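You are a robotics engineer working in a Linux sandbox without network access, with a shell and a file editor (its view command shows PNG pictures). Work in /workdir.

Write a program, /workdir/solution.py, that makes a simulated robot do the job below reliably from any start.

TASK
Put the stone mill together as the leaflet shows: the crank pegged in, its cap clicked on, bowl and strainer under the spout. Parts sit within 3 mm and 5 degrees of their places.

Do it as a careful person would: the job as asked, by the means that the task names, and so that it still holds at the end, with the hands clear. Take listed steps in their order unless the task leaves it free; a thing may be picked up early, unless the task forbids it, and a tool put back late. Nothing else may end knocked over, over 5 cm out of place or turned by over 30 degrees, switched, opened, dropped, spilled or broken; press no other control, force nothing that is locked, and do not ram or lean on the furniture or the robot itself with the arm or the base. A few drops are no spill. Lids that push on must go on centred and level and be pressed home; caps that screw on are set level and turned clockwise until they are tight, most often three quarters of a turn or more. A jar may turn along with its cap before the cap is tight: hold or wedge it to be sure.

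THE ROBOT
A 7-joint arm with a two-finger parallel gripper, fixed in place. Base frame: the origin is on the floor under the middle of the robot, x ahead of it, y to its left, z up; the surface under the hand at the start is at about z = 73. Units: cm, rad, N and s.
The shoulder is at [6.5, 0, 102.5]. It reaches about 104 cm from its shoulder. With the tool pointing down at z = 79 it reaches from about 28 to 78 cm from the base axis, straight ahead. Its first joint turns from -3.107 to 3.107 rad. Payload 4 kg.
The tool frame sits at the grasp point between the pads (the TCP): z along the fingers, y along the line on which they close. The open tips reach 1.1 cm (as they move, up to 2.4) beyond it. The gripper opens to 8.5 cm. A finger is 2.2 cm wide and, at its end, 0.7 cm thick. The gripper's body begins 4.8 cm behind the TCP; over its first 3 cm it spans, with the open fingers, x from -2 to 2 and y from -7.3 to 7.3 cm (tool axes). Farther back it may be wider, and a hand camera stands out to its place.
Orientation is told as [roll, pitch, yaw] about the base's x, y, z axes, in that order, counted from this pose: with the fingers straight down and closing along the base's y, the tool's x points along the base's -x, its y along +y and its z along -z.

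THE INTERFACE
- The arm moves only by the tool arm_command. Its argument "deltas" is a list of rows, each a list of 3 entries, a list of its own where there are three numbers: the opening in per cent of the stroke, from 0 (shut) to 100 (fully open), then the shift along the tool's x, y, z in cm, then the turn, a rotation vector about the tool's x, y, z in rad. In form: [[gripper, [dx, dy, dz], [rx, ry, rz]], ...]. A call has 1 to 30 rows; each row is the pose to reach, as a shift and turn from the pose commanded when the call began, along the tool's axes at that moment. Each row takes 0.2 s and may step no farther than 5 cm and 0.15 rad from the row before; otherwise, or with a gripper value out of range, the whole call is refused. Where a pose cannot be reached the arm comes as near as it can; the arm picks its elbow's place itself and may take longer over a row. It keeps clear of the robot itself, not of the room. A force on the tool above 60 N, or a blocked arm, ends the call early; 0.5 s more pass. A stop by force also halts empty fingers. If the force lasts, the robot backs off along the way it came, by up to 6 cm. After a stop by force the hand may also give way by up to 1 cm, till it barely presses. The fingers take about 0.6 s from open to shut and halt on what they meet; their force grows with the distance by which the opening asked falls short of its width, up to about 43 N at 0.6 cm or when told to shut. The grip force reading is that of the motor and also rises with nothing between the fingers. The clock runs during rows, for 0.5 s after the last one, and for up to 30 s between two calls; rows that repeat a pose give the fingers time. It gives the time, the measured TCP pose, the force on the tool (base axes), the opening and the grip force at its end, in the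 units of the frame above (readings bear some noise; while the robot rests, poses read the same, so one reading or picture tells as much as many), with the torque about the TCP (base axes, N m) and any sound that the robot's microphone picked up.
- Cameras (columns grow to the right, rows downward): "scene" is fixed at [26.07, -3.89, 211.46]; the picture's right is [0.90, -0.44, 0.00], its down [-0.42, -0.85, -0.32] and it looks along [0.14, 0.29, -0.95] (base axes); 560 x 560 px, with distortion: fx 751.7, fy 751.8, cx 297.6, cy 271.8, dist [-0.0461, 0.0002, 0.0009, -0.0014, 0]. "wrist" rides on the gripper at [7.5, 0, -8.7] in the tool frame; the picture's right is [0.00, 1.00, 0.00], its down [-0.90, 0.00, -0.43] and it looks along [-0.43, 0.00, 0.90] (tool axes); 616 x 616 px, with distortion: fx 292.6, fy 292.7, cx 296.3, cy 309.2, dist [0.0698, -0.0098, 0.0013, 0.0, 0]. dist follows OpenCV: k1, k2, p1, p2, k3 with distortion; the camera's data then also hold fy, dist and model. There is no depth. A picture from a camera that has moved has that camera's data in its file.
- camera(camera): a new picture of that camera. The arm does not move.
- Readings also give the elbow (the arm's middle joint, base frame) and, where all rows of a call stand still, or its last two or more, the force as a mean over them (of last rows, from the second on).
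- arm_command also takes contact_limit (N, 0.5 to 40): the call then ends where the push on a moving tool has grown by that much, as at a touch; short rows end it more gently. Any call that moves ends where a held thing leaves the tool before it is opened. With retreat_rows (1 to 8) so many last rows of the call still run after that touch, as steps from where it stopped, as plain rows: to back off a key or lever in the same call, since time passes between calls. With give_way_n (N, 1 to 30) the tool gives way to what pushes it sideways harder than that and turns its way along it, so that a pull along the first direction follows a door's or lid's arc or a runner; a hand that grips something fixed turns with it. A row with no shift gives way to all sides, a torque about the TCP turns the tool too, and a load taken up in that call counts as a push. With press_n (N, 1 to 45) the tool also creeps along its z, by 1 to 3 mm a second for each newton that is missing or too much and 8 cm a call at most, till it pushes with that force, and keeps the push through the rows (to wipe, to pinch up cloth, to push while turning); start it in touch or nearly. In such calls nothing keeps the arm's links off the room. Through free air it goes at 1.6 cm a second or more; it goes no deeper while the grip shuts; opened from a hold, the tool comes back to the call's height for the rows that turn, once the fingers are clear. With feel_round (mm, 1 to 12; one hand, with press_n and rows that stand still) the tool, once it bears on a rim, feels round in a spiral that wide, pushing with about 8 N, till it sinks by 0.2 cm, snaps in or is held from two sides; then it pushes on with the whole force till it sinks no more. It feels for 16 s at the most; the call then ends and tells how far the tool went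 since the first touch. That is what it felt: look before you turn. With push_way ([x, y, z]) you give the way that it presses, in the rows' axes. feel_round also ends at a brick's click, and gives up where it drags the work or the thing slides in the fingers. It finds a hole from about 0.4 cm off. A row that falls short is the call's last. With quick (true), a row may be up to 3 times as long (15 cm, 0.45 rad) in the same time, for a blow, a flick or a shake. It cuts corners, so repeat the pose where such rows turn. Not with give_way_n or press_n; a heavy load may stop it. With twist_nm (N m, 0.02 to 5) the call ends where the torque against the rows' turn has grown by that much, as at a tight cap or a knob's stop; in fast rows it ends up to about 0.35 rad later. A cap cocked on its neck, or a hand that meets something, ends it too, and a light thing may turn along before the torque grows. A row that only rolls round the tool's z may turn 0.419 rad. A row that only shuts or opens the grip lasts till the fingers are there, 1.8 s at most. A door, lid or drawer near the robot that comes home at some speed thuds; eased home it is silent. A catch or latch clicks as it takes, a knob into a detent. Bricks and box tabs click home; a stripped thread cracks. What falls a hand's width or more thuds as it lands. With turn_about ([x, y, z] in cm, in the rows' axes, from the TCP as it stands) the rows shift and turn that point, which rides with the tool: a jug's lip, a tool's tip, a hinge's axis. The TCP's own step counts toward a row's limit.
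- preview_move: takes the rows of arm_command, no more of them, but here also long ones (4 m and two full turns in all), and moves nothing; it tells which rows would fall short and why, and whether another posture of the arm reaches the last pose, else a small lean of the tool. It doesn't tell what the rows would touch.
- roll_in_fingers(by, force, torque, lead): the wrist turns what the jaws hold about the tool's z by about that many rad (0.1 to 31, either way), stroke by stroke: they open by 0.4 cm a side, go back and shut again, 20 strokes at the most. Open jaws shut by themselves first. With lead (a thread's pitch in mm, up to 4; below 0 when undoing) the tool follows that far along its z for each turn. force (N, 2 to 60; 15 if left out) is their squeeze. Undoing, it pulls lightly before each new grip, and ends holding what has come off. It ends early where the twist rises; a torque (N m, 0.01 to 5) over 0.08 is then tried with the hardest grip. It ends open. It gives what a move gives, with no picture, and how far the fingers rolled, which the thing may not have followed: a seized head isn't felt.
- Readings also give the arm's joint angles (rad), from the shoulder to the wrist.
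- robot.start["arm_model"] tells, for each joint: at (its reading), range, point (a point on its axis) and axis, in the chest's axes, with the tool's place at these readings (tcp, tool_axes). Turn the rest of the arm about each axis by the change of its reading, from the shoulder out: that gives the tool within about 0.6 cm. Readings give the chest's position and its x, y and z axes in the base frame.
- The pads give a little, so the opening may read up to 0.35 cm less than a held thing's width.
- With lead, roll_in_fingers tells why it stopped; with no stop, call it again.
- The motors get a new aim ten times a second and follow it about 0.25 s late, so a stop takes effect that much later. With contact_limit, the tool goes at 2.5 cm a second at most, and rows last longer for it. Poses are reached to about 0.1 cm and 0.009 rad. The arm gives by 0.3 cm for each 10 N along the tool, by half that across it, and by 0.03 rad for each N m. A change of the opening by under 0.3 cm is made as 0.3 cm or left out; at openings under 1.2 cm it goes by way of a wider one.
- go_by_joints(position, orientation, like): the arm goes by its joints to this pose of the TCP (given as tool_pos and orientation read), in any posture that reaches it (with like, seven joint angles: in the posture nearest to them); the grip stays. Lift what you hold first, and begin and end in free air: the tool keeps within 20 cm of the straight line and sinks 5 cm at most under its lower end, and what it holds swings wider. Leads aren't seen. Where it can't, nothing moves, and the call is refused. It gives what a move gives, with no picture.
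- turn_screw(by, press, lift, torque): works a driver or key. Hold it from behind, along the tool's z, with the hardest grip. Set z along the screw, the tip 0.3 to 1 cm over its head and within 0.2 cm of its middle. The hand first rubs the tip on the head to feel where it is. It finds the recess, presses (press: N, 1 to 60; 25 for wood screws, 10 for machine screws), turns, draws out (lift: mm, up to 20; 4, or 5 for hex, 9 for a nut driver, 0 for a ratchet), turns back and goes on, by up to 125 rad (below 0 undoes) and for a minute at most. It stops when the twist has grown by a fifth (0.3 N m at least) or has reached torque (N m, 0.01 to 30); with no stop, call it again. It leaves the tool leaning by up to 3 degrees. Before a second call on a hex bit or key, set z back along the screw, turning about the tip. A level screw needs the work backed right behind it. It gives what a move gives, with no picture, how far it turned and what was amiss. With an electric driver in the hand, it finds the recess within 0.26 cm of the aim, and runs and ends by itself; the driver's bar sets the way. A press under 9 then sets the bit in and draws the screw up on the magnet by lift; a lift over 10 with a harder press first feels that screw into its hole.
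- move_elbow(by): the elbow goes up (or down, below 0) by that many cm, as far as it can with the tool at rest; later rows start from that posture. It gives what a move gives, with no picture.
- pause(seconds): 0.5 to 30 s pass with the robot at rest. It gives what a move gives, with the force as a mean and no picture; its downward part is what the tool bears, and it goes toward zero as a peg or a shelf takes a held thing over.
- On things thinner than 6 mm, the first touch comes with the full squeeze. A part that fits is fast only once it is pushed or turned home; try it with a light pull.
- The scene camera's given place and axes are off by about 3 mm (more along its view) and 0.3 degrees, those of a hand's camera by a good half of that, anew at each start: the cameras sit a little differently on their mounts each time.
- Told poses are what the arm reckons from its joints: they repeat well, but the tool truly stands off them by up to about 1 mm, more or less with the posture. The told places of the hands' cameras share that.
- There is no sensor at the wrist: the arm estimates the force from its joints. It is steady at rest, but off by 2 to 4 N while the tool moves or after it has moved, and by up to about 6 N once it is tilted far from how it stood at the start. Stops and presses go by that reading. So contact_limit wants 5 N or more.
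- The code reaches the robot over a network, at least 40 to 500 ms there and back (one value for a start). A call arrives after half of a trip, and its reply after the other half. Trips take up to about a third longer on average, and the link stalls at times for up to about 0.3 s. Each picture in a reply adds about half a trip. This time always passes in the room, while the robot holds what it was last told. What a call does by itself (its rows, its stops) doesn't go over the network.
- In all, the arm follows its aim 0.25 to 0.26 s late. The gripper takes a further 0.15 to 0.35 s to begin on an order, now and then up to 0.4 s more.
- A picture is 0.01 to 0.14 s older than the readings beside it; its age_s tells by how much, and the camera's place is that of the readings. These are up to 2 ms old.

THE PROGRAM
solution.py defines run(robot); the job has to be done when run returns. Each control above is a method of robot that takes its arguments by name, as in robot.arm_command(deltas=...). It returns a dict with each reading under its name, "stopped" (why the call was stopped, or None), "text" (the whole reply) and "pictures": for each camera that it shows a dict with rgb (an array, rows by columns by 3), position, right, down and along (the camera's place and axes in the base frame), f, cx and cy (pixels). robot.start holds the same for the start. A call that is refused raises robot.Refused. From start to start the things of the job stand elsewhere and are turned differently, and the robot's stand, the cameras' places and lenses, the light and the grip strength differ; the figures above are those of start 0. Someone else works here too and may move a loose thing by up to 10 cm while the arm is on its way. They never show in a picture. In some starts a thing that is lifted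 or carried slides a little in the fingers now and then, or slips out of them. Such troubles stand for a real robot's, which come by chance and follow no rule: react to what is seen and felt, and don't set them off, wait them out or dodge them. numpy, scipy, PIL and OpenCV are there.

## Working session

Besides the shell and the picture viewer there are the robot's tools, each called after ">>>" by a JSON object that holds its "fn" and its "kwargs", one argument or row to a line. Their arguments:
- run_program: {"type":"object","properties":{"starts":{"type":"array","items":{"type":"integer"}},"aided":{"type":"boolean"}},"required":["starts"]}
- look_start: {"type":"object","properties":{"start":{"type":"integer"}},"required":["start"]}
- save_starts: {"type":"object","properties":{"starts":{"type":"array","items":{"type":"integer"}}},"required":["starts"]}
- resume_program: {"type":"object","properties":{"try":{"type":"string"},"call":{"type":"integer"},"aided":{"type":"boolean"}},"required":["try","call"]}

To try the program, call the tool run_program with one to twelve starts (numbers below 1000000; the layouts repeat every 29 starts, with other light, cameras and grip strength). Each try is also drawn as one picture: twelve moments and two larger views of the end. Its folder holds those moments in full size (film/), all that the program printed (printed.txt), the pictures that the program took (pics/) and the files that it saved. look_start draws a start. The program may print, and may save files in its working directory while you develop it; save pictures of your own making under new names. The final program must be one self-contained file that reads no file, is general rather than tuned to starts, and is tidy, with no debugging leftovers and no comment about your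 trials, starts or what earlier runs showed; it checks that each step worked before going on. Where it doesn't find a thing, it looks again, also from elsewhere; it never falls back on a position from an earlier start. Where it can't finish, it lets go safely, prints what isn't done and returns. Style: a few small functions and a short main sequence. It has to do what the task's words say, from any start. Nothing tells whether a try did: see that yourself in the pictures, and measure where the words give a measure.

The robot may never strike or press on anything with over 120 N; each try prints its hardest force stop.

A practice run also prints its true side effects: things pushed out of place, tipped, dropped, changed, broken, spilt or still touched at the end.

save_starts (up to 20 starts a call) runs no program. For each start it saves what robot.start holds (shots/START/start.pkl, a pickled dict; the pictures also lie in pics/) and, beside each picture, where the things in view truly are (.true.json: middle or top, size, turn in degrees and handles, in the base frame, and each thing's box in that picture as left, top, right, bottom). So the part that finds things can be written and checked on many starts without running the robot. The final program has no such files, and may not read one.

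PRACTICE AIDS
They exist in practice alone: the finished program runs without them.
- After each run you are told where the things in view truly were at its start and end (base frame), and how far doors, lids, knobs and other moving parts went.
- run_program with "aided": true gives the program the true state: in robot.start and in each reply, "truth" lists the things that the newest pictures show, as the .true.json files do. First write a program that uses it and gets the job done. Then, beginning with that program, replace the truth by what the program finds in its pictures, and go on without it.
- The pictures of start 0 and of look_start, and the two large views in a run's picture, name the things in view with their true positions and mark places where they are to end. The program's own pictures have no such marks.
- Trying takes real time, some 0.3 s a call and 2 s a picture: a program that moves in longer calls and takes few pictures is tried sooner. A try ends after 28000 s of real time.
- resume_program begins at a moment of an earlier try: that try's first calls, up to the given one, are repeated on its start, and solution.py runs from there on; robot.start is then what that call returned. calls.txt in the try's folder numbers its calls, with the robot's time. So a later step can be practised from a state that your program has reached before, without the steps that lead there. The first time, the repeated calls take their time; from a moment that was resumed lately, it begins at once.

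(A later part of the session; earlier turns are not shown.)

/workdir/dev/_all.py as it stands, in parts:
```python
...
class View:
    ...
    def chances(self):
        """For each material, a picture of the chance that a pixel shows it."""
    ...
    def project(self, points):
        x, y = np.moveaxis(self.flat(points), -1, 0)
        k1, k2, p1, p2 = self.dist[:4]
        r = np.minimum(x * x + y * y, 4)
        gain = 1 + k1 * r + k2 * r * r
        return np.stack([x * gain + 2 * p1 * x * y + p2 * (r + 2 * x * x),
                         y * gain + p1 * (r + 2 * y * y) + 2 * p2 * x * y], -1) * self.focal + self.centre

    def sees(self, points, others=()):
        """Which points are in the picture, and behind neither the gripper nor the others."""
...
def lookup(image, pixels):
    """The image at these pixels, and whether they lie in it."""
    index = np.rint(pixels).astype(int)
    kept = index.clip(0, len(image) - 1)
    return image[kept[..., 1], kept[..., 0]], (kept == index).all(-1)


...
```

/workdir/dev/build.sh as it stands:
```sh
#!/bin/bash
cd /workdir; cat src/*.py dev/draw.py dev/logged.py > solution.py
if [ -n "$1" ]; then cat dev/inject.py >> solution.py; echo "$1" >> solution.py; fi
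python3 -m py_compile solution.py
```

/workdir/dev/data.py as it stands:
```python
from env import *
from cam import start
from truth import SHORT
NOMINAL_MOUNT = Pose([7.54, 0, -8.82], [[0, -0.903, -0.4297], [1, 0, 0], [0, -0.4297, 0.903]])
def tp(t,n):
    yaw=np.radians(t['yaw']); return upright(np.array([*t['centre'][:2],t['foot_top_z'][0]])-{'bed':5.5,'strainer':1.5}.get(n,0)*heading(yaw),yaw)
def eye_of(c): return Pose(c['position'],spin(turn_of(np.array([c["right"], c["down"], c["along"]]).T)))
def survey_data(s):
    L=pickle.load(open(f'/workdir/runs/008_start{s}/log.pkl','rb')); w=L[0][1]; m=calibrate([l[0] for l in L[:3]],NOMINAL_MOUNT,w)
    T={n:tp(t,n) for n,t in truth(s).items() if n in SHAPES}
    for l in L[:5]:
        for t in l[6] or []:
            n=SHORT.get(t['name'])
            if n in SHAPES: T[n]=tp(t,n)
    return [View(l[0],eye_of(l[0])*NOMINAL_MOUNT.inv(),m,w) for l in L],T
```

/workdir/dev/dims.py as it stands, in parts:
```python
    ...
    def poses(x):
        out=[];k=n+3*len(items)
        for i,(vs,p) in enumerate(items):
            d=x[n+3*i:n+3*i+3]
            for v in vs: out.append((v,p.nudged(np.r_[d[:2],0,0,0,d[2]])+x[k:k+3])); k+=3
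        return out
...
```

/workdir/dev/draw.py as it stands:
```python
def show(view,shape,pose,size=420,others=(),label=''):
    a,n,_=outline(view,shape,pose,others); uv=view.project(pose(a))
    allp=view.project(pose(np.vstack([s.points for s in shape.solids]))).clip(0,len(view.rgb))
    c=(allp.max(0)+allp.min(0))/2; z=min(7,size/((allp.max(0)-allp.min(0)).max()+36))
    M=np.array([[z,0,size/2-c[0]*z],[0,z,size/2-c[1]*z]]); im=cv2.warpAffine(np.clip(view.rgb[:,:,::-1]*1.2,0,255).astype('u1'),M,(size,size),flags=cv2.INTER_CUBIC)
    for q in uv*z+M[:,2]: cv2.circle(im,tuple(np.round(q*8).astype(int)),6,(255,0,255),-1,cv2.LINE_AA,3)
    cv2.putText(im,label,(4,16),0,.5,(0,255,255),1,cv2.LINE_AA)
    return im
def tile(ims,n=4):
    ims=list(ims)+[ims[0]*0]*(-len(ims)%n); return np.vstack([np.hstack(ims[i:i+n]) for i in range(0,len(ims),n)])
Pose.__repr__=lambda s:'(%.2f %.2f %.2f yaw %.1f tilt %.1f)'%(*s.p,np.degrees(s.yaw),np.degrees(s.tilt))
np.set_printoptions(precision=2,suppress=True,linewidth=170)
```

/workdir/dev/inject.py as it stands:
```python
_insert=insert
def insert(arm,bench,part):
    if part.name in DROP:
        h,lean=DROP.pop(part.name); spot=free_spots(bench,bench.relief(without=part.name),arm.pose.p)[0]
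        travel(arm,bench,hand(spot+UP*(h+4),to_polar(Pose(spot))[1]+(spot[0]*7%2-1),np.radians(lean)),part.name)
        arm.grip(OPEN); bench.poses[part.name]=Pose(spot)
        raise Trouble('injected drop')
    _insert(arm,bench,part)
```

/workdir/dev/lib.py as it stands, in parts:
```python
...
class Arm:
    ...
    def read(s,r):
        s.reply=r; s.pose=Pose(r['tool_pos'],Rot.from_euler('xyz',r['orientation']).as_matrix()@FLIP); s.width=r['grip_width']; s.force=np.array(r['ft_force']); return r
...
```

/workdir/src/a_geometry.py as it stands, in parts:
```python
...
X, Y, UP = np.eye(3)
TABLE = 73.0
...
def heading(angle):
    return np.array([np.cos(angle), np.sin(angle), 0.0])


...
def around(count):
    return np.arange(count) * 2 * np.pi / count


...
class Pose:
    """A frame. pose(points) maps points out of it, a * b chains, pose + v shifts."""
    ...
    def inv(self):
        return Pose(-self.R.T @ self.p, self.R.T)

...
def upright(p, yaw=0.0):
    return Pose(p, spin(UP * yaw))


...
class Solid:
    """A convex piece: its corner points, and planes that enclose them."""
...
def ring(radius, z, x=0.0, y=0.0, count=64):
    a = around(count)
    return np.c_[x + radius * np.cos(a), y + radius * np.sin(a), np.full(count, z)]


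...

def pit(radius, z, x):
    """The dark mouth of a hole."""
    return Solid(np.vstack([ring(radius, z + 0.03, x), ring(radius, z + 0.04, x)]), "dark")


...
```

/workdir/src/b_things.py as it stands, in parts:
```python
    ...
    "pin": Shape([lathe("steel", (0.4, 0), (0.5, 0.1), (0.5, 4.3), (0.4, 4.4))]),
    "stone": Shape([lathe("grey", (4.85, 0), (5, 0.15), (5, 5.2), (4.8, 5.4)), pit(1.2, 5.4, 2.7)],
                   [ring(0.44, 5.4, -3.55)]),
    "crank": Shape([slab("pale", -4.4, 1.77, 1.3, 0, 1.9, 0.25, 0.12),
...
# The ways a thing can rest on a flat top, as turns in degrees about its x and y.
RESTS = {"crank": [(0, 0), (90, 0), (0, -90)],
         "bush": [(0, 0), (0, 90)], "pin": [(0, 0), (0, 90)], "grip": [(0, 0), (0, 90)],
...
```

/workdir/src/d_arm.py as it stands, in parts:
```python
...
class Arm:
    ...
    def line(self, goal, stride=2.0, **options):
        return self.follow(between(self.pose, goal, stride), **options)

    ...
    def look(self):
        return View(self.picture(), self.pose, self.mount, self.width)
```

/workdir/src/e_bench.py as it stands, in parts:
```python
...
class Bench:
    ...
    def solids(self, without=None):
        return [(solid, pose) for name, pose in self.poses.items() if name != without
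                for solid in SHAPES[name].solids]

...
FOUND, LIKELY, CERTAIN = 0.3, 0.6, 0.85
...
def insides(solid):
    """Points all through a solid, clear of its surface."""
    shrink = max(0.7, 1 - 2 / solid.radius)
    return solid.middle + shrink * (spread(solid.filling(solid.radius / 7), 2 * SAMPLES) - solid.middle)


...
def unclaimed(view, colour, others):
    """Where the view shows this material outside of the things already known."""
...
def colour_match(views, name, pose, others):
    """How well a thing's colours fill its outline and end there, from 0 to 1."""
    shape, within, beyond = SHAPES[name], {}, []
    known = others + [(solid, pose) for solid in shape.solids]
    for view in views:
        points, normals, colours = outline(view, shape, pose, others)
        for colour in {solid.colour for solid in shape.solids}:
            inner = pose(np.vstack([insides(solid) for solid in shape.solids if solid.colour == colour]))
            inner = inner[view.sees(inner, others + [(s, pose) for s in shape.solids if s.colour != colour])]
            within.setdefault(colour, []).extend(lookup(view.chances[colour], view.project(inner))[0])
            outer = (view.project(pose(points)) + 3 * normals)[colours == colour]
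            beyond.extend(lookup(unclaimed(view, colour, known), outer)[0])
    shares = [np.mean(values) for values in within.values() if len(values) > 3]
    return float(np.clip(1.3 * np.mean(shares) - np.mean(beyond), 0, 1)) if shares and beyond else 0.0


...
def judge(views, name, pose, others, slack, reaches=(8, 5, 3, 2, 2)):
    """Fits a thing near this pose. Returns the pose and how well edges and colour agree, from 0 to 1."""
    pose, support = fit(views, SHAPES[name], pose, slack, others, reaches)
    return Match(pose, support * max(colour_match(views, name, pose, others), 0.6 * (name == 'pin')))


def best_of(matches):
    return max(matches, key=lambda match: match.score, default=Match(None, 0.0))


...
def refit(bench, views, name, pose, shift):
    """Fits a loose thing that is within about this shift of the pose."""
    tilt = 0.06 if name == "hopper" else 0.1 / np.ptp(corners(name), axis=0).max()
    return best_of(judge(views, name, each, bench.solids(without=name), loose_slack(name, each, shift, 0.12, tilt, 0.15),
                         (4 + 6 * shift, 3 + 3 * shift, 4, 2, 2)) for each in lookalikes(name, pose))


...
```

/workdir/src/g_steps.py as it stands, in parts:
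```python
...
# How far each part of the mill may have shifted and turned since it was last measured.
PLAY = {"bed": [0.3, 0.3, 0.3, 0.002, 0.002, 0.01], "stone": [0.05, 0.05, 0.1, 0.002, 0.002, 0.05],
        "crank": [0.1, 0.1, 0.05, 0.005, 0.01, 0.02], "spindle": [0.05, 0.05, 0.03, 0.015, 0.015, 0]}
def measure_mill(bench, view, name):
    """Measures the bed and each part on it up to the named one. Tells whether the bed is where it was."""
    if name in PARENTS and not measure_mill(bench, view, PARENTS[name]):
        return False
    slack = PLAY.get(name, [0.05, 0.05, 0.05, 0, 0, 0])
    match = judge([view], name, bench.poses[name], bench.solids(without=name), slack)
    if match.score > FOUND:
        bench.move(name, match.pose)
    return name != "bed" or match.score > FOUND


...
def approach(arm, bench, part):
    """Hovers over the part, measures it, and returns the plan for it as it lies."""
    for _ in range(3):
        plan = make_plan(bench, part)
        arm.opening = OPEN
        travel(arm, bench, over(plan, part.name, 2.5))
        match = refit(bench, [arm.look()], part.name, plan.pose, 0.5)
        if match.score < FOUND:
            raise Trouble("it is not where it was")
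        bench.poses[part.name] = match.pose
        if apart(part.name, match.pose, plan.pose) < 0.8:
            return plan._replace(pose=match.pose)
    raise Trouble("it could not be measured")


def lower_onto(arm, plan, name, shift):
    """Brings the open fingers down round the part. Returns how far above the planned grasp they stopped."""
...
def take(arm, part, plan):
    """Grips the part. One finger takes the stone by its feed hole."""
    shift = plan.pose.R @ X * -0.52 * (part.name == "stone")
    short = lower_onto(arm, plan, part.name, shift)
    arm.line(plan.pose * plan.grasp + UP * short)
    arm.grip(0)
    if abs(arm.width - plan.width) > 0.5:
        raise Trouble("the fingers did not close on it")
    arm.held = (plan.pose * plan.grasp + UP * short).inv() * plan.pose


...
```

View /workdir/runs/013_start30/film.png

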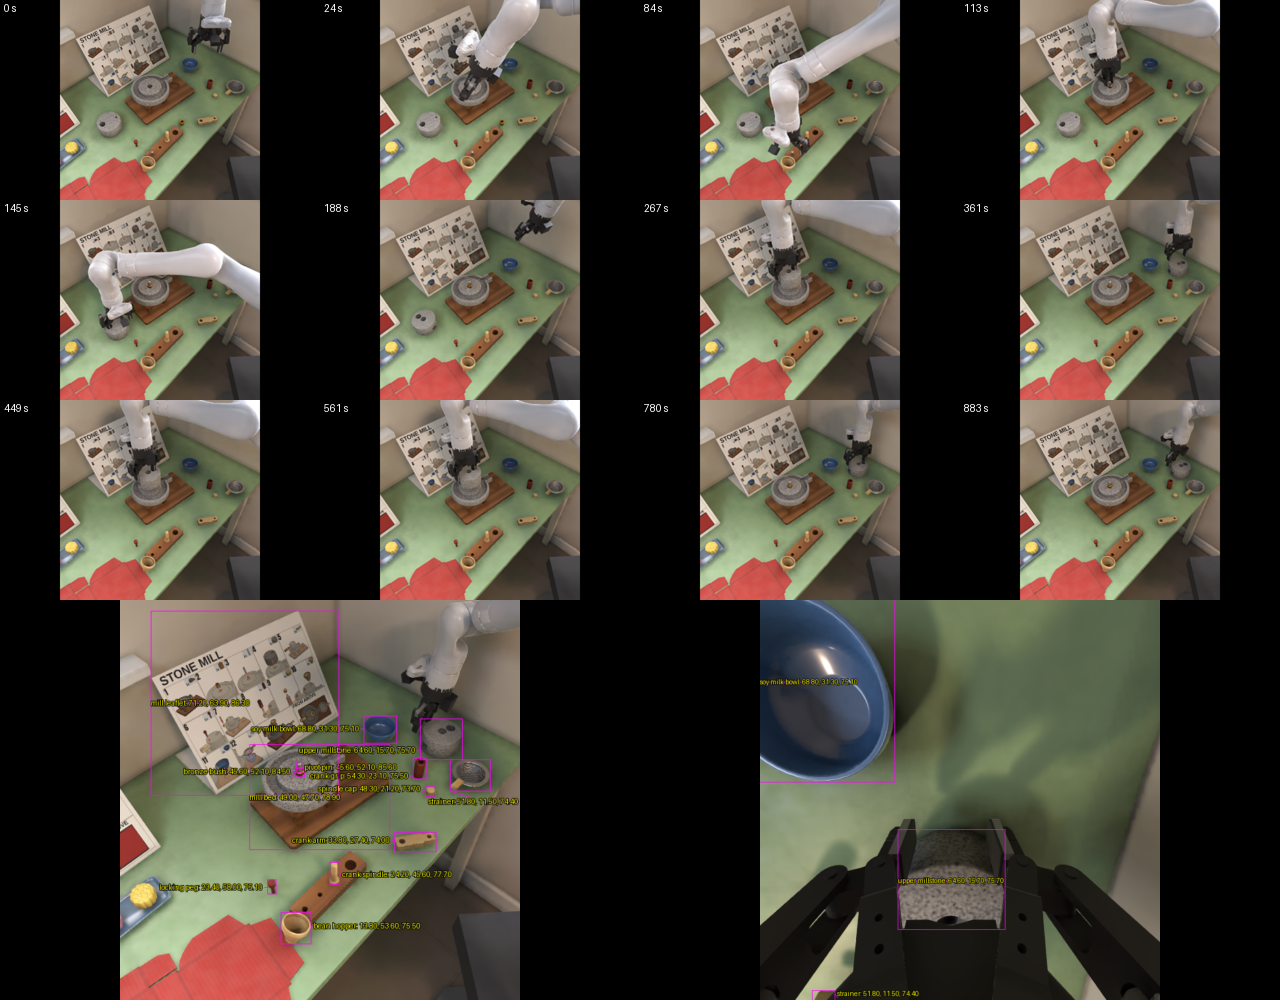

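```bash
cd /workdir && grep -n -B6 -A6 "has been moved" runs/013_start30/log.txt | cut -c1-200; cat dev/m2.py
```

```text
176-  796     mill bed s0.80 err [-0.05  0.62  0.48] tilt 0 yaw -0
177-  798   held stone s0.90 slid [-0.01 -0.    0.01] [ 0.2  0.2 -0.2] misfit [3.22 0.21 0.  ] err [0.08 0.1  0.05] tilt 180 yaw 1
178-  798     mill bed s0.59 err [-0.38  1.48  1.22] tilt 0 yaw -1
179-  800   held stone s0.86 slid [ 0.  0. -0.] [ 0.1  0.  -0.1] misfit [2.77 0.18 0.01] err [0.11 0.14 0.12] tilt 180 yaw 1
180-  811 detect bed (67.62 47.66 72.95 yaw -158.4 tilt 0.1) 0.07 err [13.51 -2.06 -0.06] tilt 0 yaw -106
181-  837 detect bed (45.79 52.34 73.04 yaw -52.4 tilt 0.1) 0.79 err [0.15 0.27 0.03] tilt 0 yaw -0
182:  837 ## stone: the mill has been moved
183-  848   held stone s0.82 slid [0. 0. 0.] [0. 0. 0.] misfit [-7.61 24.63  0.26] err [0.04 0.07 0.1 ] tilt 179 yaw -2
184-  852     ! ['stopped in row 9: contact'] F [ 0.8 -0.8 -5.4] z 79.0 w 7.16
185-  870 detect stone (66.20 17.00 73.02 yaw -66.7 tilt 0.3) 0.93 err [0.19 0.09 0.04] tilt 180 yaw -1
186-  870   in_place stone 0.00 misfit [0. 0. 0.] err [-20.2   35.41  10.11] tilt 180 yaw 13 bed s0.12 err [-0.38  1.48  1.22] tilt 0 yaw -1
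187-  870 plan stone 1.12 lean 10 target [-1.61 -1.65 -0.  ] q [ 0.36  0.23 -0.05  1.9   0.02  0.58 -0.02]
188-  875   hover stone (66.01 16.99 73.01 yaw -65.5 tilt 0.3) 0.86 moved 0.30 err [0.   0.08 0.03] tilt 180 yaw 0
from data import *
PAL={'table':(0,120,0),'grey':(200,200,200),'blue':(255,80,0),'pale':(0,255,255),'wood':(0,80,160),'bronze':(255,0,255),'red':(0,0,255)}
def classes(v): return sum(v.chances[k][...,None]*np.array(c) for k,c in PAL.items()).clip(0,255).astype('u1')
if __name__=='__main__':
    ims=[]
    for s in (29,34):
        V,T=survey_data(s); S=View(start(s)['pictures']['scene'])
        for v in (V[3],V[4],S): ims+=[cv2.resize(v.rgb[:,:,::-1].astype('u1'),(320,320),interpolation=cv2.INTER_AREA),cv2.resize(classes(v),(320,320),interpolation=cv2.INTER_AREA)]
    cv2.imwrite('pics/a.png',tile(ims,6))
    print(truth(14)['leaflet'])
```

View /workdir/runs/013_start30/dbg0.png

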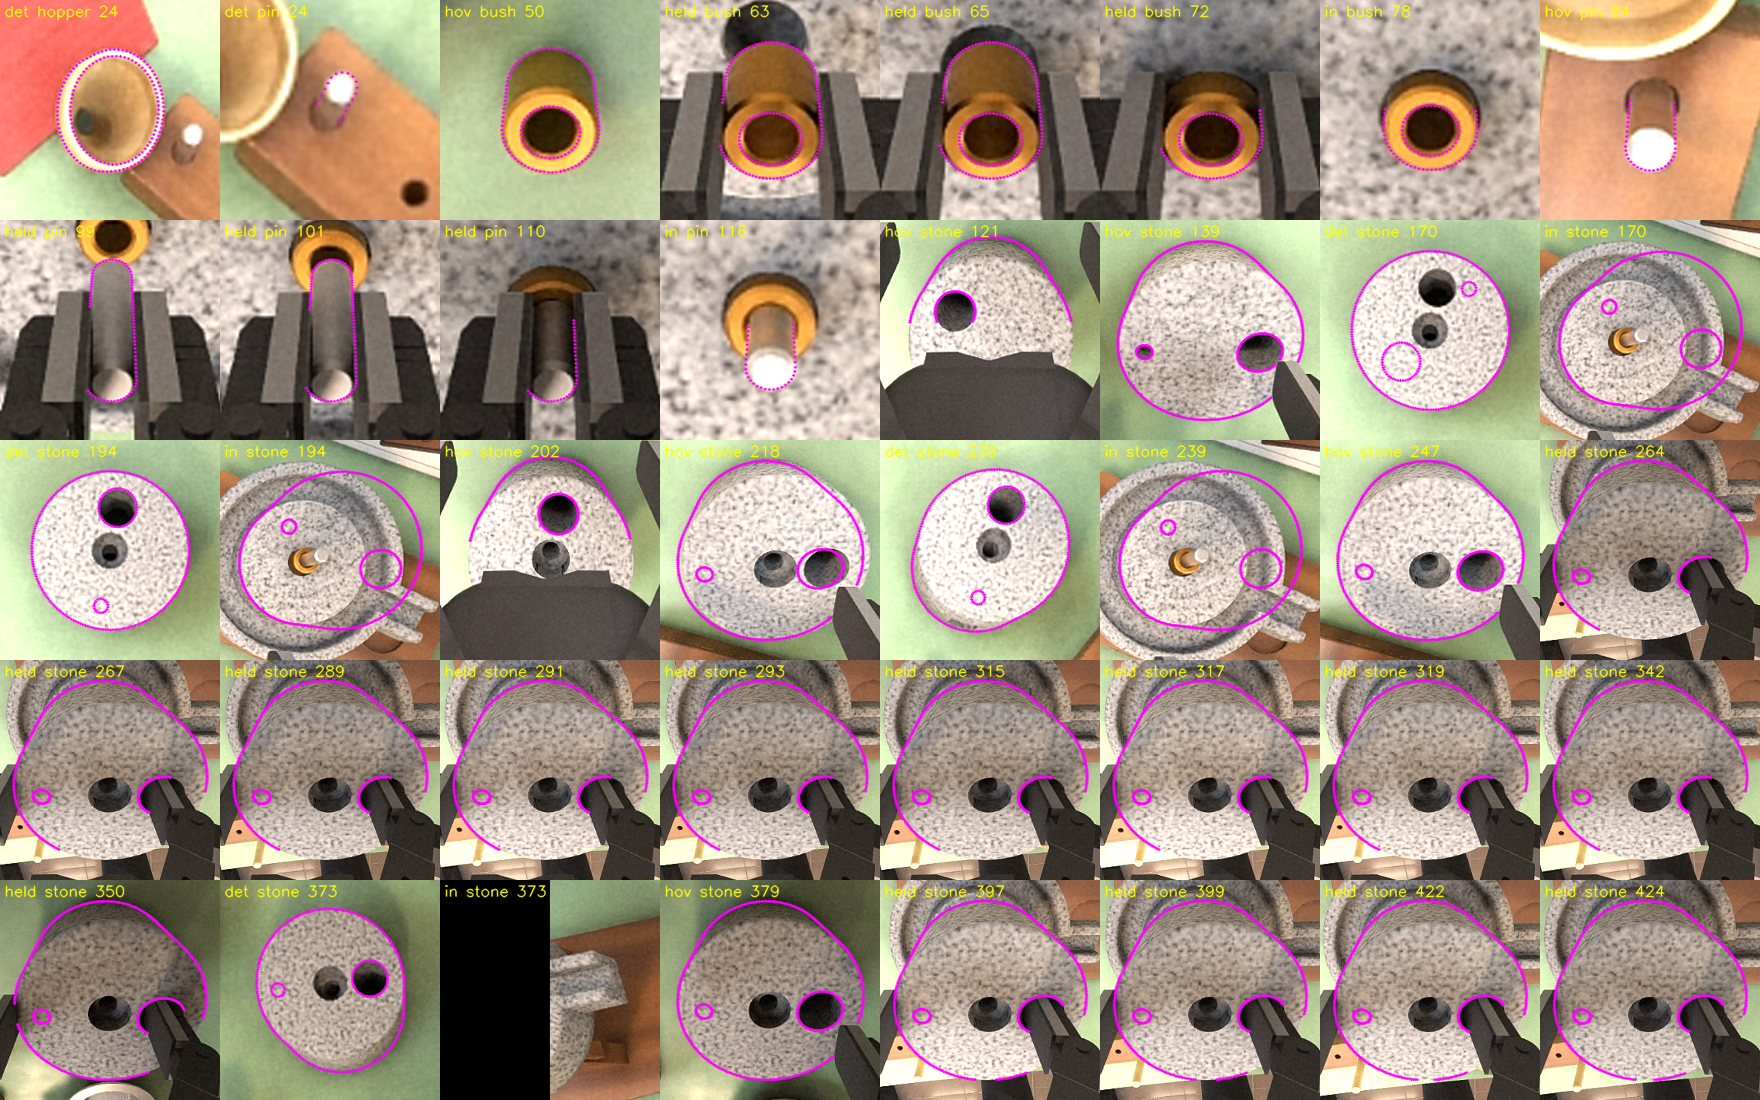

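```bash
cd /workdir && python3 - <<'E'
import re
def sub(f,a,b,n=1):
    s=open(f).read(); assert s.count(a)>=1,(f,a); open(f,'w').write(s.replace(a,b))
sub('src/a_geometry.py','''def pit(radius, z, x):
    """The dark mouth of a hole."""
    return Solid(np.vstack([ring(radius, z + 0.03, x), ring(radius, z + 0.04, x)]), "dark")
''','''def pit(radius, z, x=0.0):
    """The dark mouth of a hole in a top face, or in the bottom face if z is 0."""
    return Solid(np.vstack([ring(radius, z + out if z else -out, x) for out in (0.03, 0.04)]), "dark")
''')
sub('src/b_things.py','''(4.8, 5.4)), pit(1.2, 5.4, 2.7)],
                   [ring(0.44, 5.4, -3.55)]),''','''(4.8, 5.4)),
                    pit(1.2, 5.4, 2.7), pit(0.44, 5.4, -3.55), pit(1.2, 0, 2.7), pit(1.1, 0)]),''')
sub('src/b_things.py','''RESTS = {"crank":''','''RESTS = {"stone": [(0, 0), (180, 0)], "crank":''')
sub('src/e_bench.py','''        for colour in {solid.colour for solid in shape.solids}:
            inner = pose(np.vstack([insides(solid) for solid in shape.solids if solid.colour == colour]))
            inner = inner[view.sees(inner, others + [(s, pose) for s in shape.solids if s.colour != colour])]
            within.setdefault(colour, []).extend(lookup(view.chances[colour], view.project(inner))[0])
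            outer = (view.project(pose(points)) + 3 * normals)[colours == colour]
            beyond.extend(lookup(unclaimed(view, colour, known), outer)[0])
    shares = [np.mean(values) for values in within.values() if len(values) > 3]
    return float(np.clip(1.3 * np.mean(shares) - np.mean(beyond), 0, 1)) if shares and beyond else 0.0
''','''        for solid in shape.solids:
            inner = pose(insides(solid))
            inner = inner[view.sees(inner, others + [(s, pose) for s in shape.solids if s.colour != solid.colour])]
            within.setdefault(solid, []).extend(lookup(view.chances[solid.colour], view.project(inner))[0])
        for colour in set(colours) - {None}:
            outer = (view.project(pose(points)) + 3 * normals)[colours == colour]
            beyond.extend(lookup(unclaimed(view, colour, known), outer)[0])
    shares = [np.log(np.mean(values) + 0.02) for values in within.values() if len(values) > 8]
    return float(np.clip(1.3 * np.exp(np.mean(shares)) - np.mean(beyond), 0, 1)) if shares and beyond else 0.0
''')
sub('src/g_steps.py','''PLAY = {"bed": [0.3, 0.3, 0.3, 0.002, 0.002, 0.01]''','''PLAY = {"bed": [0.3, 0.3, 0.06, 0.001, 0.001, 0.01]''')
sub('src/g_steps.py','''    slack = PLAY.get(name, [0.05, 0.05, 0.05, 0, 0, 0])
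    match = judge([view], name, bench.poses[name], bench.solids(without=name), slack)
''','''    pose = bench.poses[name]
    if name == "bed":
        pose = upright([*pose.p[:2], TABLE], pose.yaw)
    match = judge([view], name, pose, bench.solids(without=name), PLAY.get(name, [0.05, 0.05, 0.05, 0, 0, 0]))
''')
sub('src/g_steps.py','''        match = refit(bench, [arm.look()], part.name, plan.pose, 0.5)
''','''        views = [arm.look()]
        match = refit(bench, views, part.name, plan.pose, 0.5)
        if match.score < LIKELY:
            match = best_of([match] + [refit(bench, views, part.name, plan.pose + 0.8 * heading(a), 0.5) for a in around(6)])
''')
sub('src/g_steps.py','''    arm.held = (plan.pose * plan.grasp + UP * short).inv() * plan.pose
''','''    arm.held = Pose([*goal.p[:2], arm.pose.p[2]], goal.R).inv() * plan.pose
''')
sub('src/g_steps.py','''    shift = plan.pose.R @ X * -0.52 * (part.name == "stone")
    short = lower_onto(arm, plan, part.name, shift)
    arm.line(plan.pose * plan.grasp + UP * short)
''','''    goal, shift = plan.pose * plan.grasp, plan.pose.R @ X * -0.52 * (part.name == "stone")
    arm.line(goal + UP * lower_onto(arm, plan, part.name, shift))
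''')
E
cat dev/t10.py; OMP_NUM_THREADS=1 timeout 500 python3 dev/t10.py 30 32 2>&1 | tail -40
```

```text
from data import *
for s in map(int,sys.argv[1:]):
    f='/tmp/bench%d.pkl'%s; b=Bench()
    if not os.path.exists(f):
        V,T=survey_data(s); V=V[:5]; b.table,b.half_length=find_table(V[:3]); o=[]
        for n in ("bed", "block", "strainer", "stone", "bowl", "hopper", "crank", "spindle","grip", "bush", "cap", "peg", "pin"):
            m=detect(b,V,n); b.poses[n]=m.pose
            if m.score<.7 or m.pose.tilt>.05 or n in T and apart(n,m.pose,T[n])>.4: o.append('%s %.2f tilt %.0f err %.2f'%(n,m.score,np.degrees(m.pose.tilt),apart(n,m.pose,T[n]) if n in T else -1))
        b.ground=map_clutter(b,V); pickle.dump(b.__dict__,open(f,'wb')); print(s,o)
    b.__dict__=pickle.load(open(f,'rb')); o=[]; t0=time.time()
    for part in PARTS:
        try:
            p=make_plan(b,part); o.append('%s %.1f/%.0f%s'%(part.name,p.cost,np.degrees(np.pi-(p.pose*p.grasp).tilt),'*'*(p.target is not None)))
        except Trouble as e: o.append(part.name+' NONE')
        b.poses[part.name]=b.place_of(part); b.mounted.append(part.name)
    print(s,'%.0fs'%(time.time()-t0),' '.join(o))
30 1s bush 0.1/0 pin 0.5/0 stone 1.3/20* crank 0.4/0 peg 0.4/0 spindle 0.5/10 grip 1.5/10 cap 1.1/10 hopper 0.9/25 bowl 0.5/9 strainer 0.5/0
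32 1s bush 0.5/10 pin 0.0/0 stone 1.0/20* crank 0.3/0 peg 0.3/0 spindle 0.5/0 grip 1.5/10 cap 1.1/10 hopper 0.1/0 bowl 0.7/9 strainer 0.5/0
```

```bash
cd /workdir && rm /tmp/bench*.pkl; export OMP_NUM_THREADS=1; (timeout 550 python3 dev/t10.py 29 30 31 32 33 > /tmp/a.txt 2>&1 &  timeout 550 python3 dev/t10.py 34 35 36 37 38 > /tmp/b.txt 2>&1; wait); cat /tmp/a.txt /tmp/b.txt | grep "\["; dev/build.sh
```

```text
29 ['pin 0.36 tilt 0 err 0.09']
30 ['hopper 0.87 tilt 25 err 1.76', 'pin 0.53 tilt 0 err 0.15']
31 ['pin 0.50 tilt 0 err 0.21']
32 ['pin 0.70 tilt 0 err 0.12']
33 ['pin 0.49 tilt 0 err 0.25']
34 ['pin 0.58 tilt 0 err 0.13']
35 ['pin 0.39 tilt 0 err 0.19']
36 ['bush 0.65 tilt 0 err 0.13', 'pin 0.58 tilt 0 err 0.09']
37 ['pin 0.48 tilt 0 err 0.11']
38 ['pin 0.52 tilt 0 err 0.11']
```

>>> {"fn": "run_program", "kwargs": {
  "starts": [31,32],
  "aided": true
}}

```text
start 31: the program ran to its end; ended at 12 s after 5 calls; force stops 0; side effects: none; picture: runs/014_start31/film.png
truly, at the start (base frame, cm): mill bed middle [68.9, -13.6, 78.9], turned -91.0 degrees; bronze bush middle [53.1, -13.1, 74.1], turned 74.0 degrees; pivot pin middle [44.6, 19.9, 75.6], turned -92.0 degrees; upper millstone middle [73.3, 15.1, 75.7], turned -82.0 degrees; crank arm middle [45.7, -4.4, 74.0], turned 71.0 degrees; locking peg middle [51.3, 2.2, 75.1], turned -27.0 degrees; crank spindle middle [44.3, 11.5, 77.7], turned -92.0 degrees; crank grip middle [55.7, 12.3, 75.5], turned -118.0 degrees; bean hopper middle [45.8, 27.5, 75.6], turned -145.0 degrees; soy milk bowl middle [71.5, -39.5, 75.1], turned -68.0 degrees; strainer middle [48.4, -33.5, 74.4], turned 85.0 degrees; spindle cap middle [59.7, -34.6, 73.7], turned -134.0 degrees; peg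 block middle [44.3, 12.9, 74.2], turned -92.0 degrees
truly, at the end (base frame, cm): mill bed middle [68.9, -13.6, 78.9], turned -91.0 degrees; bronze bush middle [53.1, -13.1, 74.1], turned 74.0 degrees; pivot pin middle [44.6, 19.9, 75.6], turned -92.0 degrees; upper millstone middle [73.3, 15.1, 75.7], turned -82.0 degrees; crank arm middle [45.7, -4.4, 74.0], turned 71.0 degrees; locking peg middle [51.3, 2.2, 75.1], turned -27.0 degrees; crank spindle middle [44.3, 11.5, 77.7], turned -92.0 degrees; crank grip middle [55.7, 12.3, 75.5], turned -118.0 degrees; bean hopper middle [45.8, 27.5, 75.6], turned -145.0 degrees; soy milk bowl middle [71.5, -39.5, 75.1], turned -68.0 degrees; strainer middle [48.4, -33.5, 74.4], turned 85.0 degrees; spindle cap middle [59.7, -34.6, 73.7], turned -134.0 degrees; peg block middle [44.3, 12.9, 74.2], turned -92.0 degrees
truly, parts that move: red cake box lid flap turns from 90 (shut) to 0 (open) degrees: -0 at the start, -0 to -0 on the way, -0 at the end; red cake box right lid wing turns from 90 (shut) to 0 (open) degrees: 0 at the start, 0 to 0 on the way, 0 at the end; red cake box lid turns from 90 (shut) to 0 (open) degrees: -0 at the start, -0 to -0 on the way, -0 at the end
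11 Stopped, as it found no way there; nothing moved. Not done: bush, pin, stone, crank, peg, spindle, grip, cap, hopper, bowl, strainer.

start 32: the program ran to its end; ended at 980 s after 392 calls; force stops 0; side effects: none; picture: runs/014_start32/film.png
truly, at the start (base frame, cm): mill bed middle [54.8, 44.3, 78.9], turned -45.0 degrees; bronze bush middle [36.5, 45.0, 74.1], turned -17.0 degrees; pivot pin middle [27.1, 44.9, 75.6], turned -43.0 degrees; upper millstone middle [40.0, 63.5, 75.7], turned -125.0 degrees; crank arm middle [60.2, 20.9, 74.0], turned -109.0 degrees; locking peg middle [31.6, 26.1, 75.1], turned -125.0 degrees; crank spindle middle [33.2, 39.2, 77.7], turned -43.0 degrees; crank grip middle [47.4, 16.9, 75.5], turned -42.0 degrees; bean hopper middle [20.7, 49.8, 75.6], turned -80.0 degrees; soy milk bowl middle [78.1, 16.9, 75.1], turned 31.0 degrees; strainer middle [66.6, 3.8, 74.4], turned 159.0 degrees; spindle cap middle [29.1, 32.0, 73.7], turned 118.0 degrees
truly, at the end (base frame, cm): mill bed middle [54.8, 44.3, 78.9], turned -45.0 degrees; upper millstone middle [51.0, 48.1, 87.5], turned -45.0 degrees; crank arm middle [60.0, 17.0, 74.0], turned -157.0 degrees; locking peg middle [31.6, 26.1, 75.1], turned -125.0 degrees; crank spindle middle [33.2, 39.2, 77.7], turned -43.0 degrees; crank grip middle [47.4, 16.9, 75.5], turned -42.0 degrees; bean hopper middle [20.7, 49.8, 75.6], turned -80.0 degrees; soy milk bowl middle [78.1, 16.9, 75.1], turned 31.0 degrees; strainer middle [66.6, 3.8, 74.4], turned 159.0 degrees; spindle cap middle [29.1, 32.0, 73.7], turned 118.0 degrees; peg block middle [32.2, 40.1, 74.2], turned -43.0 degrees; mill leaflet middle [81.9, 55.5, 86.3], turned -47.0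 degrees
truly, parts that move: red cake box right lid wing turns from 90 (shut) to 0 (open) degrees: 0 at the start, 0 to 0 on the way, 0 at the end; red cake box lid flap turns from 90 (shut) to 0 (open) degrees: -0 at the start, -0 to -0 on the way, -0 at the end; red cake box lid turns from 90 (shut) to 0 (open) degrees: -0 at the start, -0 to -0 on the way, -0 at the end; red cake box left lid wing turns from 90 (shut) to 0 (open) degrees: 0 at the start, 0 to 0 on the way, 0 at the end
164 stone: the arm was stopped on its way
269 crank: the mill has been moved
345 crank: the mill has been moved
422 crank: the mill has been moved
499 crank: the mill has been moved
577 crank: the mill has been moved
654 crank: the mill has been moved
730 crank: the mill has been moved
801 crank: the mill has been moved
881 crank: the mill has been moved
958 crank: the mill has been moved
980 Stopped, as the crank could not be put in its place. Not done: crank, peg, spindle, grip, cap, hopper, bowl, strainer.
```

```bash
cd /workdir && cat runs/014_start31/calls.txt; cat runs/014_start31/log.txt; sed -n 1,70p runs/014_start32/log.txt | cut -c1-230
```

```text
1 8.8 s go_by_joints
2 9.0 s camera
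3 11.4 s go_by_joints
4 11.6 s camera
   11 ## Stopped, as it found no way there; nothing moved. Not done: bush, pin, stone, crank, peg, spindle, grip, cap, hopper, bowl, strainer.
   11 cpu 0.11
   25 detect pin (27.20 45.05 73.32 yaw -42.8 tilt 0.2) 0.57 err [ 0.1   0.15 -0.08] tilt 0
   25 plan bush 0.53 lean 10 target None q [ 0.74  0.29 -0.35  1.58  0.17  0.86 -0.13]
   43   hover bush (36.53 45.08 72.93 yaw 51.6 tilt 0.3) 0.88 moved 0.18 err [ 0.03  0.08 -0.07] tilt 0
   51   took bush w 1.98 short -0.03
   57   held bush s0.71 slid [-0.08 -0.03 -0.05] [ 0.1 -0.4  0. ] misfit [3.39 0.14 0.01] err [-0.01  0.09 -0.08] tilt 1
   57     mill bed s0.86 err [ 0.    0.12 -0.08] tilt 0 yaw 0
   59   held bush s0.78 slid [-0.01 -0.    0.01] [0.  0.3 0. ] misfit [1.92 0.04 0.  ] err [ 0.01  0.13 -0.06] tilt 1
   59     mill bed s0.84 err [-0.01  0.1  -0.07] tilt 0 yaw 0
   65     ! ['stopped in row 9: contact'] F [-0.8 -0.9 -0.8] z 88.4 w 1.98
   84     ! ['the tool went since the first touch: [-0.01, -0.11, 0.04]'] F [-9.   6.5  7.3] z 87.4 w 1.98
   84   held bush s0.75 slid [-0.03 -0.01  0.01] [-0.   0.1 -0. ] misfit [0.15 0.08 0.05] err [ 0.01  0.2  -0.13] tilt 2
   84   pushed bush True left 0.15 F [-9.   6.5  7.3]
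   90   in_place bush 0.82 misfit [-0.01  0.01  0.  ] err [-0.01  0.08 -0.11] tilt 0 bed s0.87 err [ 0.   0.1 -0.1] tilt 0 yaw 0
   90 plan pin 0.01 lean 0 target None q [ 0.72  0.78 -0.2   1.15  0.19  1.02 -0.18]
   95   hover pin (27.11 44.97 73.32 yaw 61.3 tilt 0.2) 0.57 moved 0.12 err [ 0.01  0.07 -0.08] tilt 0
   95   hover pin (28.05 44.65 73.33 yaw 61.5 tilt 0.0) 0.25 moved 0.40 err [ 0.95 -0.25 -0.07] tilt 0
   95   hover pin (27.50 45.61 73.33 yaw 61.2 tilt 0.2) 0.40 moved 0.17 err [ 0.4   0.71 -0.07] tilt 0
   95   hover pin (26.36 45.64 73.33 yaw 61.2 tilt 0.3) 0.24 moved 0.45 err [-0.73  0.74 -0.07] tilt 0
   95   hover pin (26.15 45.07 73.32 yaw 61.2 tilt 0.1) 0.22 moved 0.25 err [-0.94  0.17 -0.08] tilt 0
   95   hover pin (26.81 44.46 73.32 yaw 61.3 tilt 0.1) 0.68 moved 0.10 err [-0.28 -0.44 -0.08] tilt 0
   95   hover pin (27.49 43.87 73.34 yaw 61.3 tilt 0.2) 0.23 moved 0.51 err [ 0.4  -1.04 -0.06] tilt 0
  104   took pin w 0.99 short 0.01
  111   held pin s0.55 slid [0.2  0.   0.13] [-0.1  1.   0. ] misfit [3.92 0.4  0.01] err [-0.11 -0.01 -0.29] tilt 1
  111     mill bed s0.86 err [ 0.    0.11 -0.09] tilt 0 yaw 0 | bush s0.91 err [-0.02  0.1  -0.1 ] tilt 0
  113   held pin s0.62 slid [ 0.   -0.02  0.01] [-0.1 -0.  -0. ] misfit [2.67 0.06 0.  ] err [-0.08 -0.01 -0.24] tilt 1
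  113     mill bed s0.85 err [-0.01  0.08 -0.09] tilt 0 yaw 0 | bush s0.93 err [-0.04  0.07 -0.1 ] tilt 0
  120     ! ['stopped in row 10: contact'] F [-0.3 -0.5 -0.5] z 90.3 w 0.99
  125     ! ['the tool went since the first touch: [-0.14, -0.07, -2.05]', 'stopped in row 10: it sank and bears again, or is held from two sides'] F [-0.3 -1.2  0.4] z 88.3 w 0.99
  125   held pin s0.54 slid [-0.01 -0.02  0.01] [ 0.  -0.1 -0. ] misfit [-0.13  0.11  0.  ] err [-0.15  0.07 -0.24] tilt 1
  125   pushed pin True left -0.13 F [-0.3 -1.2  0.4]
  131   in_place pin 0.46 misfit [-0.04  0.01  0.  ] err [ 0.05  0.08 -0.14] tilt 0 bed s0.90 err [-0.01  0.08 -0.09] tilt 0 yaw 0 | bush s0.00 err [-0.03  0.06 -0.1 ] tilt 0
  131 plan stone 1.05 lean 20 target [-0.95 -1.76 -0.  ] q [ 0.76  0.97 -0.17  0.67  0.13  1.51 -0.18]
  136   hover stone (39.99 63.60 72.94 yaw -125.1 tilt 0.4) 0.95 moved 0.20 err [-0.02  0.08 -0.06] tilt 0 yaw -0
  145 plan stone 1.14 lean 0 target None q [ 1.01  1.11 -0.18  0.92  0.23  0.77 -0.13]
  151   hover stone (39.30 62.33 72.97 yaw -126.3 tilt 0.2) 0.98 moved 0.68 err [ 0.09  0.03 -0.03] tilt 0 yaw -0
  160   took stone w 7.14 short 0.41
  164     ! ['stops so far: 1', 'stopped in row 6: the arm was blocked'] F [-0.6  0.5 -9.6] z 78.7 w 7.14
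  164 ## stone: the arm was stopped on its way
  166     ! ['stops so far: 2', 'stopped in row 7: the arm was blocked'] F [  0.2   1.3 -11.1] z 81.0 w 7.14
  168     ! ['stops so far: 2'] F [ 0.  -0.4 -0.1] z 81.5 w 8.47
  169     ! ['stops so far: 2'] F [ 0.1 -0.4 -0.6] z 81.4 w 8.51
  171     ! ['stops so far: 2'] F [ 0.   0.1 -1.7] z 86.4 w 8.47
  172     ! ['stops so far: 2'] F [ 0.1  0.  -1.7] z 86.3 w 8.47
  178     ! ['stops so far: 2'] F [-0.2  1.2 -0.4] z 99.1 w 8.47
  182     ! ['stops so far: 2'] F [ 0.1  0.1 -0.9] z 99.0 w 8.47
  186     ! ['stops so far: 2'] F [-0.1  0.3 -1.1] z 99.2 w 8.47
  186 detect stone (37.43 55.91 72.94 yaw -120.9 tilt 0.2) 0.91 err [ 0.12  0.2  -0.06] tilt 0 yaw 0
  186   in_place stone 0.11 misfit [-0.02  0.05  0.01] err [13.6  -7.38 11.68] tilt 0 yaw 76 
  186 plan stone 1.06 lean 0 target None q [ 0.91  0.29 -0.34  1.83  0.18  0.61 -0.15]
  194     ! ['stops so far: 2'] F [ 0.   0.2 -0.2] z 82.3 w 8.47
  194   hover stone (37.42 55.79 72.97 yaw -120.8 tilt 0.2) 1.00 moved 0.13 err [ 0.11  0.09 -0.03] tilt 0 yaw 0
  197     ! ['stops so far: 2'] F [-0.7  0.3 -0.7] z 80.6 w 8.47
  199     ! ['stops so far: 2'] F [-0.5  0.8  0.2] z 77.6 w 8.47
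  200     ! ['stops so far: 2'] F [ 1.6  3.6 -0.3] z 77.7 w 8.44
  203     ! ['stops so far: 2'] F [0.8 0.5 3.5] z 78.0 w 7.14
  203   took stone w 7.14 short 0.31
  205     ! ['stops so far: 2'] F [ -0.3  -0.7 -10.9] z 80.0 w 7.14
  211     ! ['stops so far: 2'] F [  0.6  -0.2 -10.8] z 94.8 w 7.14
  211   held stone s0.79 slid [-0.04  0.02 -0.02] [ 0.5  0.  -0.2] misfit [5.05 0.16 0.01] err [ 0.01  0.06 -0.04] tilt 1 yaw -1
  211     mill bed s0.82 err [-0.    0.1  -0.04] tilt 0 yaw 0
  213     ! ['stops so far: 2'] F [  0.9   0.6 -10.7] z 93.2 w 7.14
  213   held stone s0.78 slid [-0.  0.  0.] [ 0.1 -0.  -0. ] misfit [3.46 0.05 0.01] err [0.04 0.07 0.02] tilt 0 yaw -1
  213     mill bed s0.79 err [ 0.01  0.08 -0.04] tilt 0 yaw 0
  216     ! ['stops so far: 2'] F [ -0.1   0.9 -10.2] z 93.3 w 7.14
  218     ! ['stops so far: 2'] F [-0.2  0.2 -9.5] z 93.1 w 7.14
  224     ! ['stops so far: 2'] F [ 1.2  0.2 -3. ] z 89.7 w 7.14
  224   held stone s0.82 slid [-0.  0. -0.] [-0.  -0.1 -0. ] misfit [0.03 0.11 0.01] err [-0.05  0.06 -0.02] tilt 0 yaw -0
  224   pushed stone True left 0.02 F [ 1.2  0.2 -3. ]
  227     ! ['stops so far: 2'] F [-1.8  1.5 -2.7] z 89.8 w 8.47
  228     ! ['stops so far: 2'] F [ 1.6 -0.9 -0.6] z 89.6 w 8.51
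```

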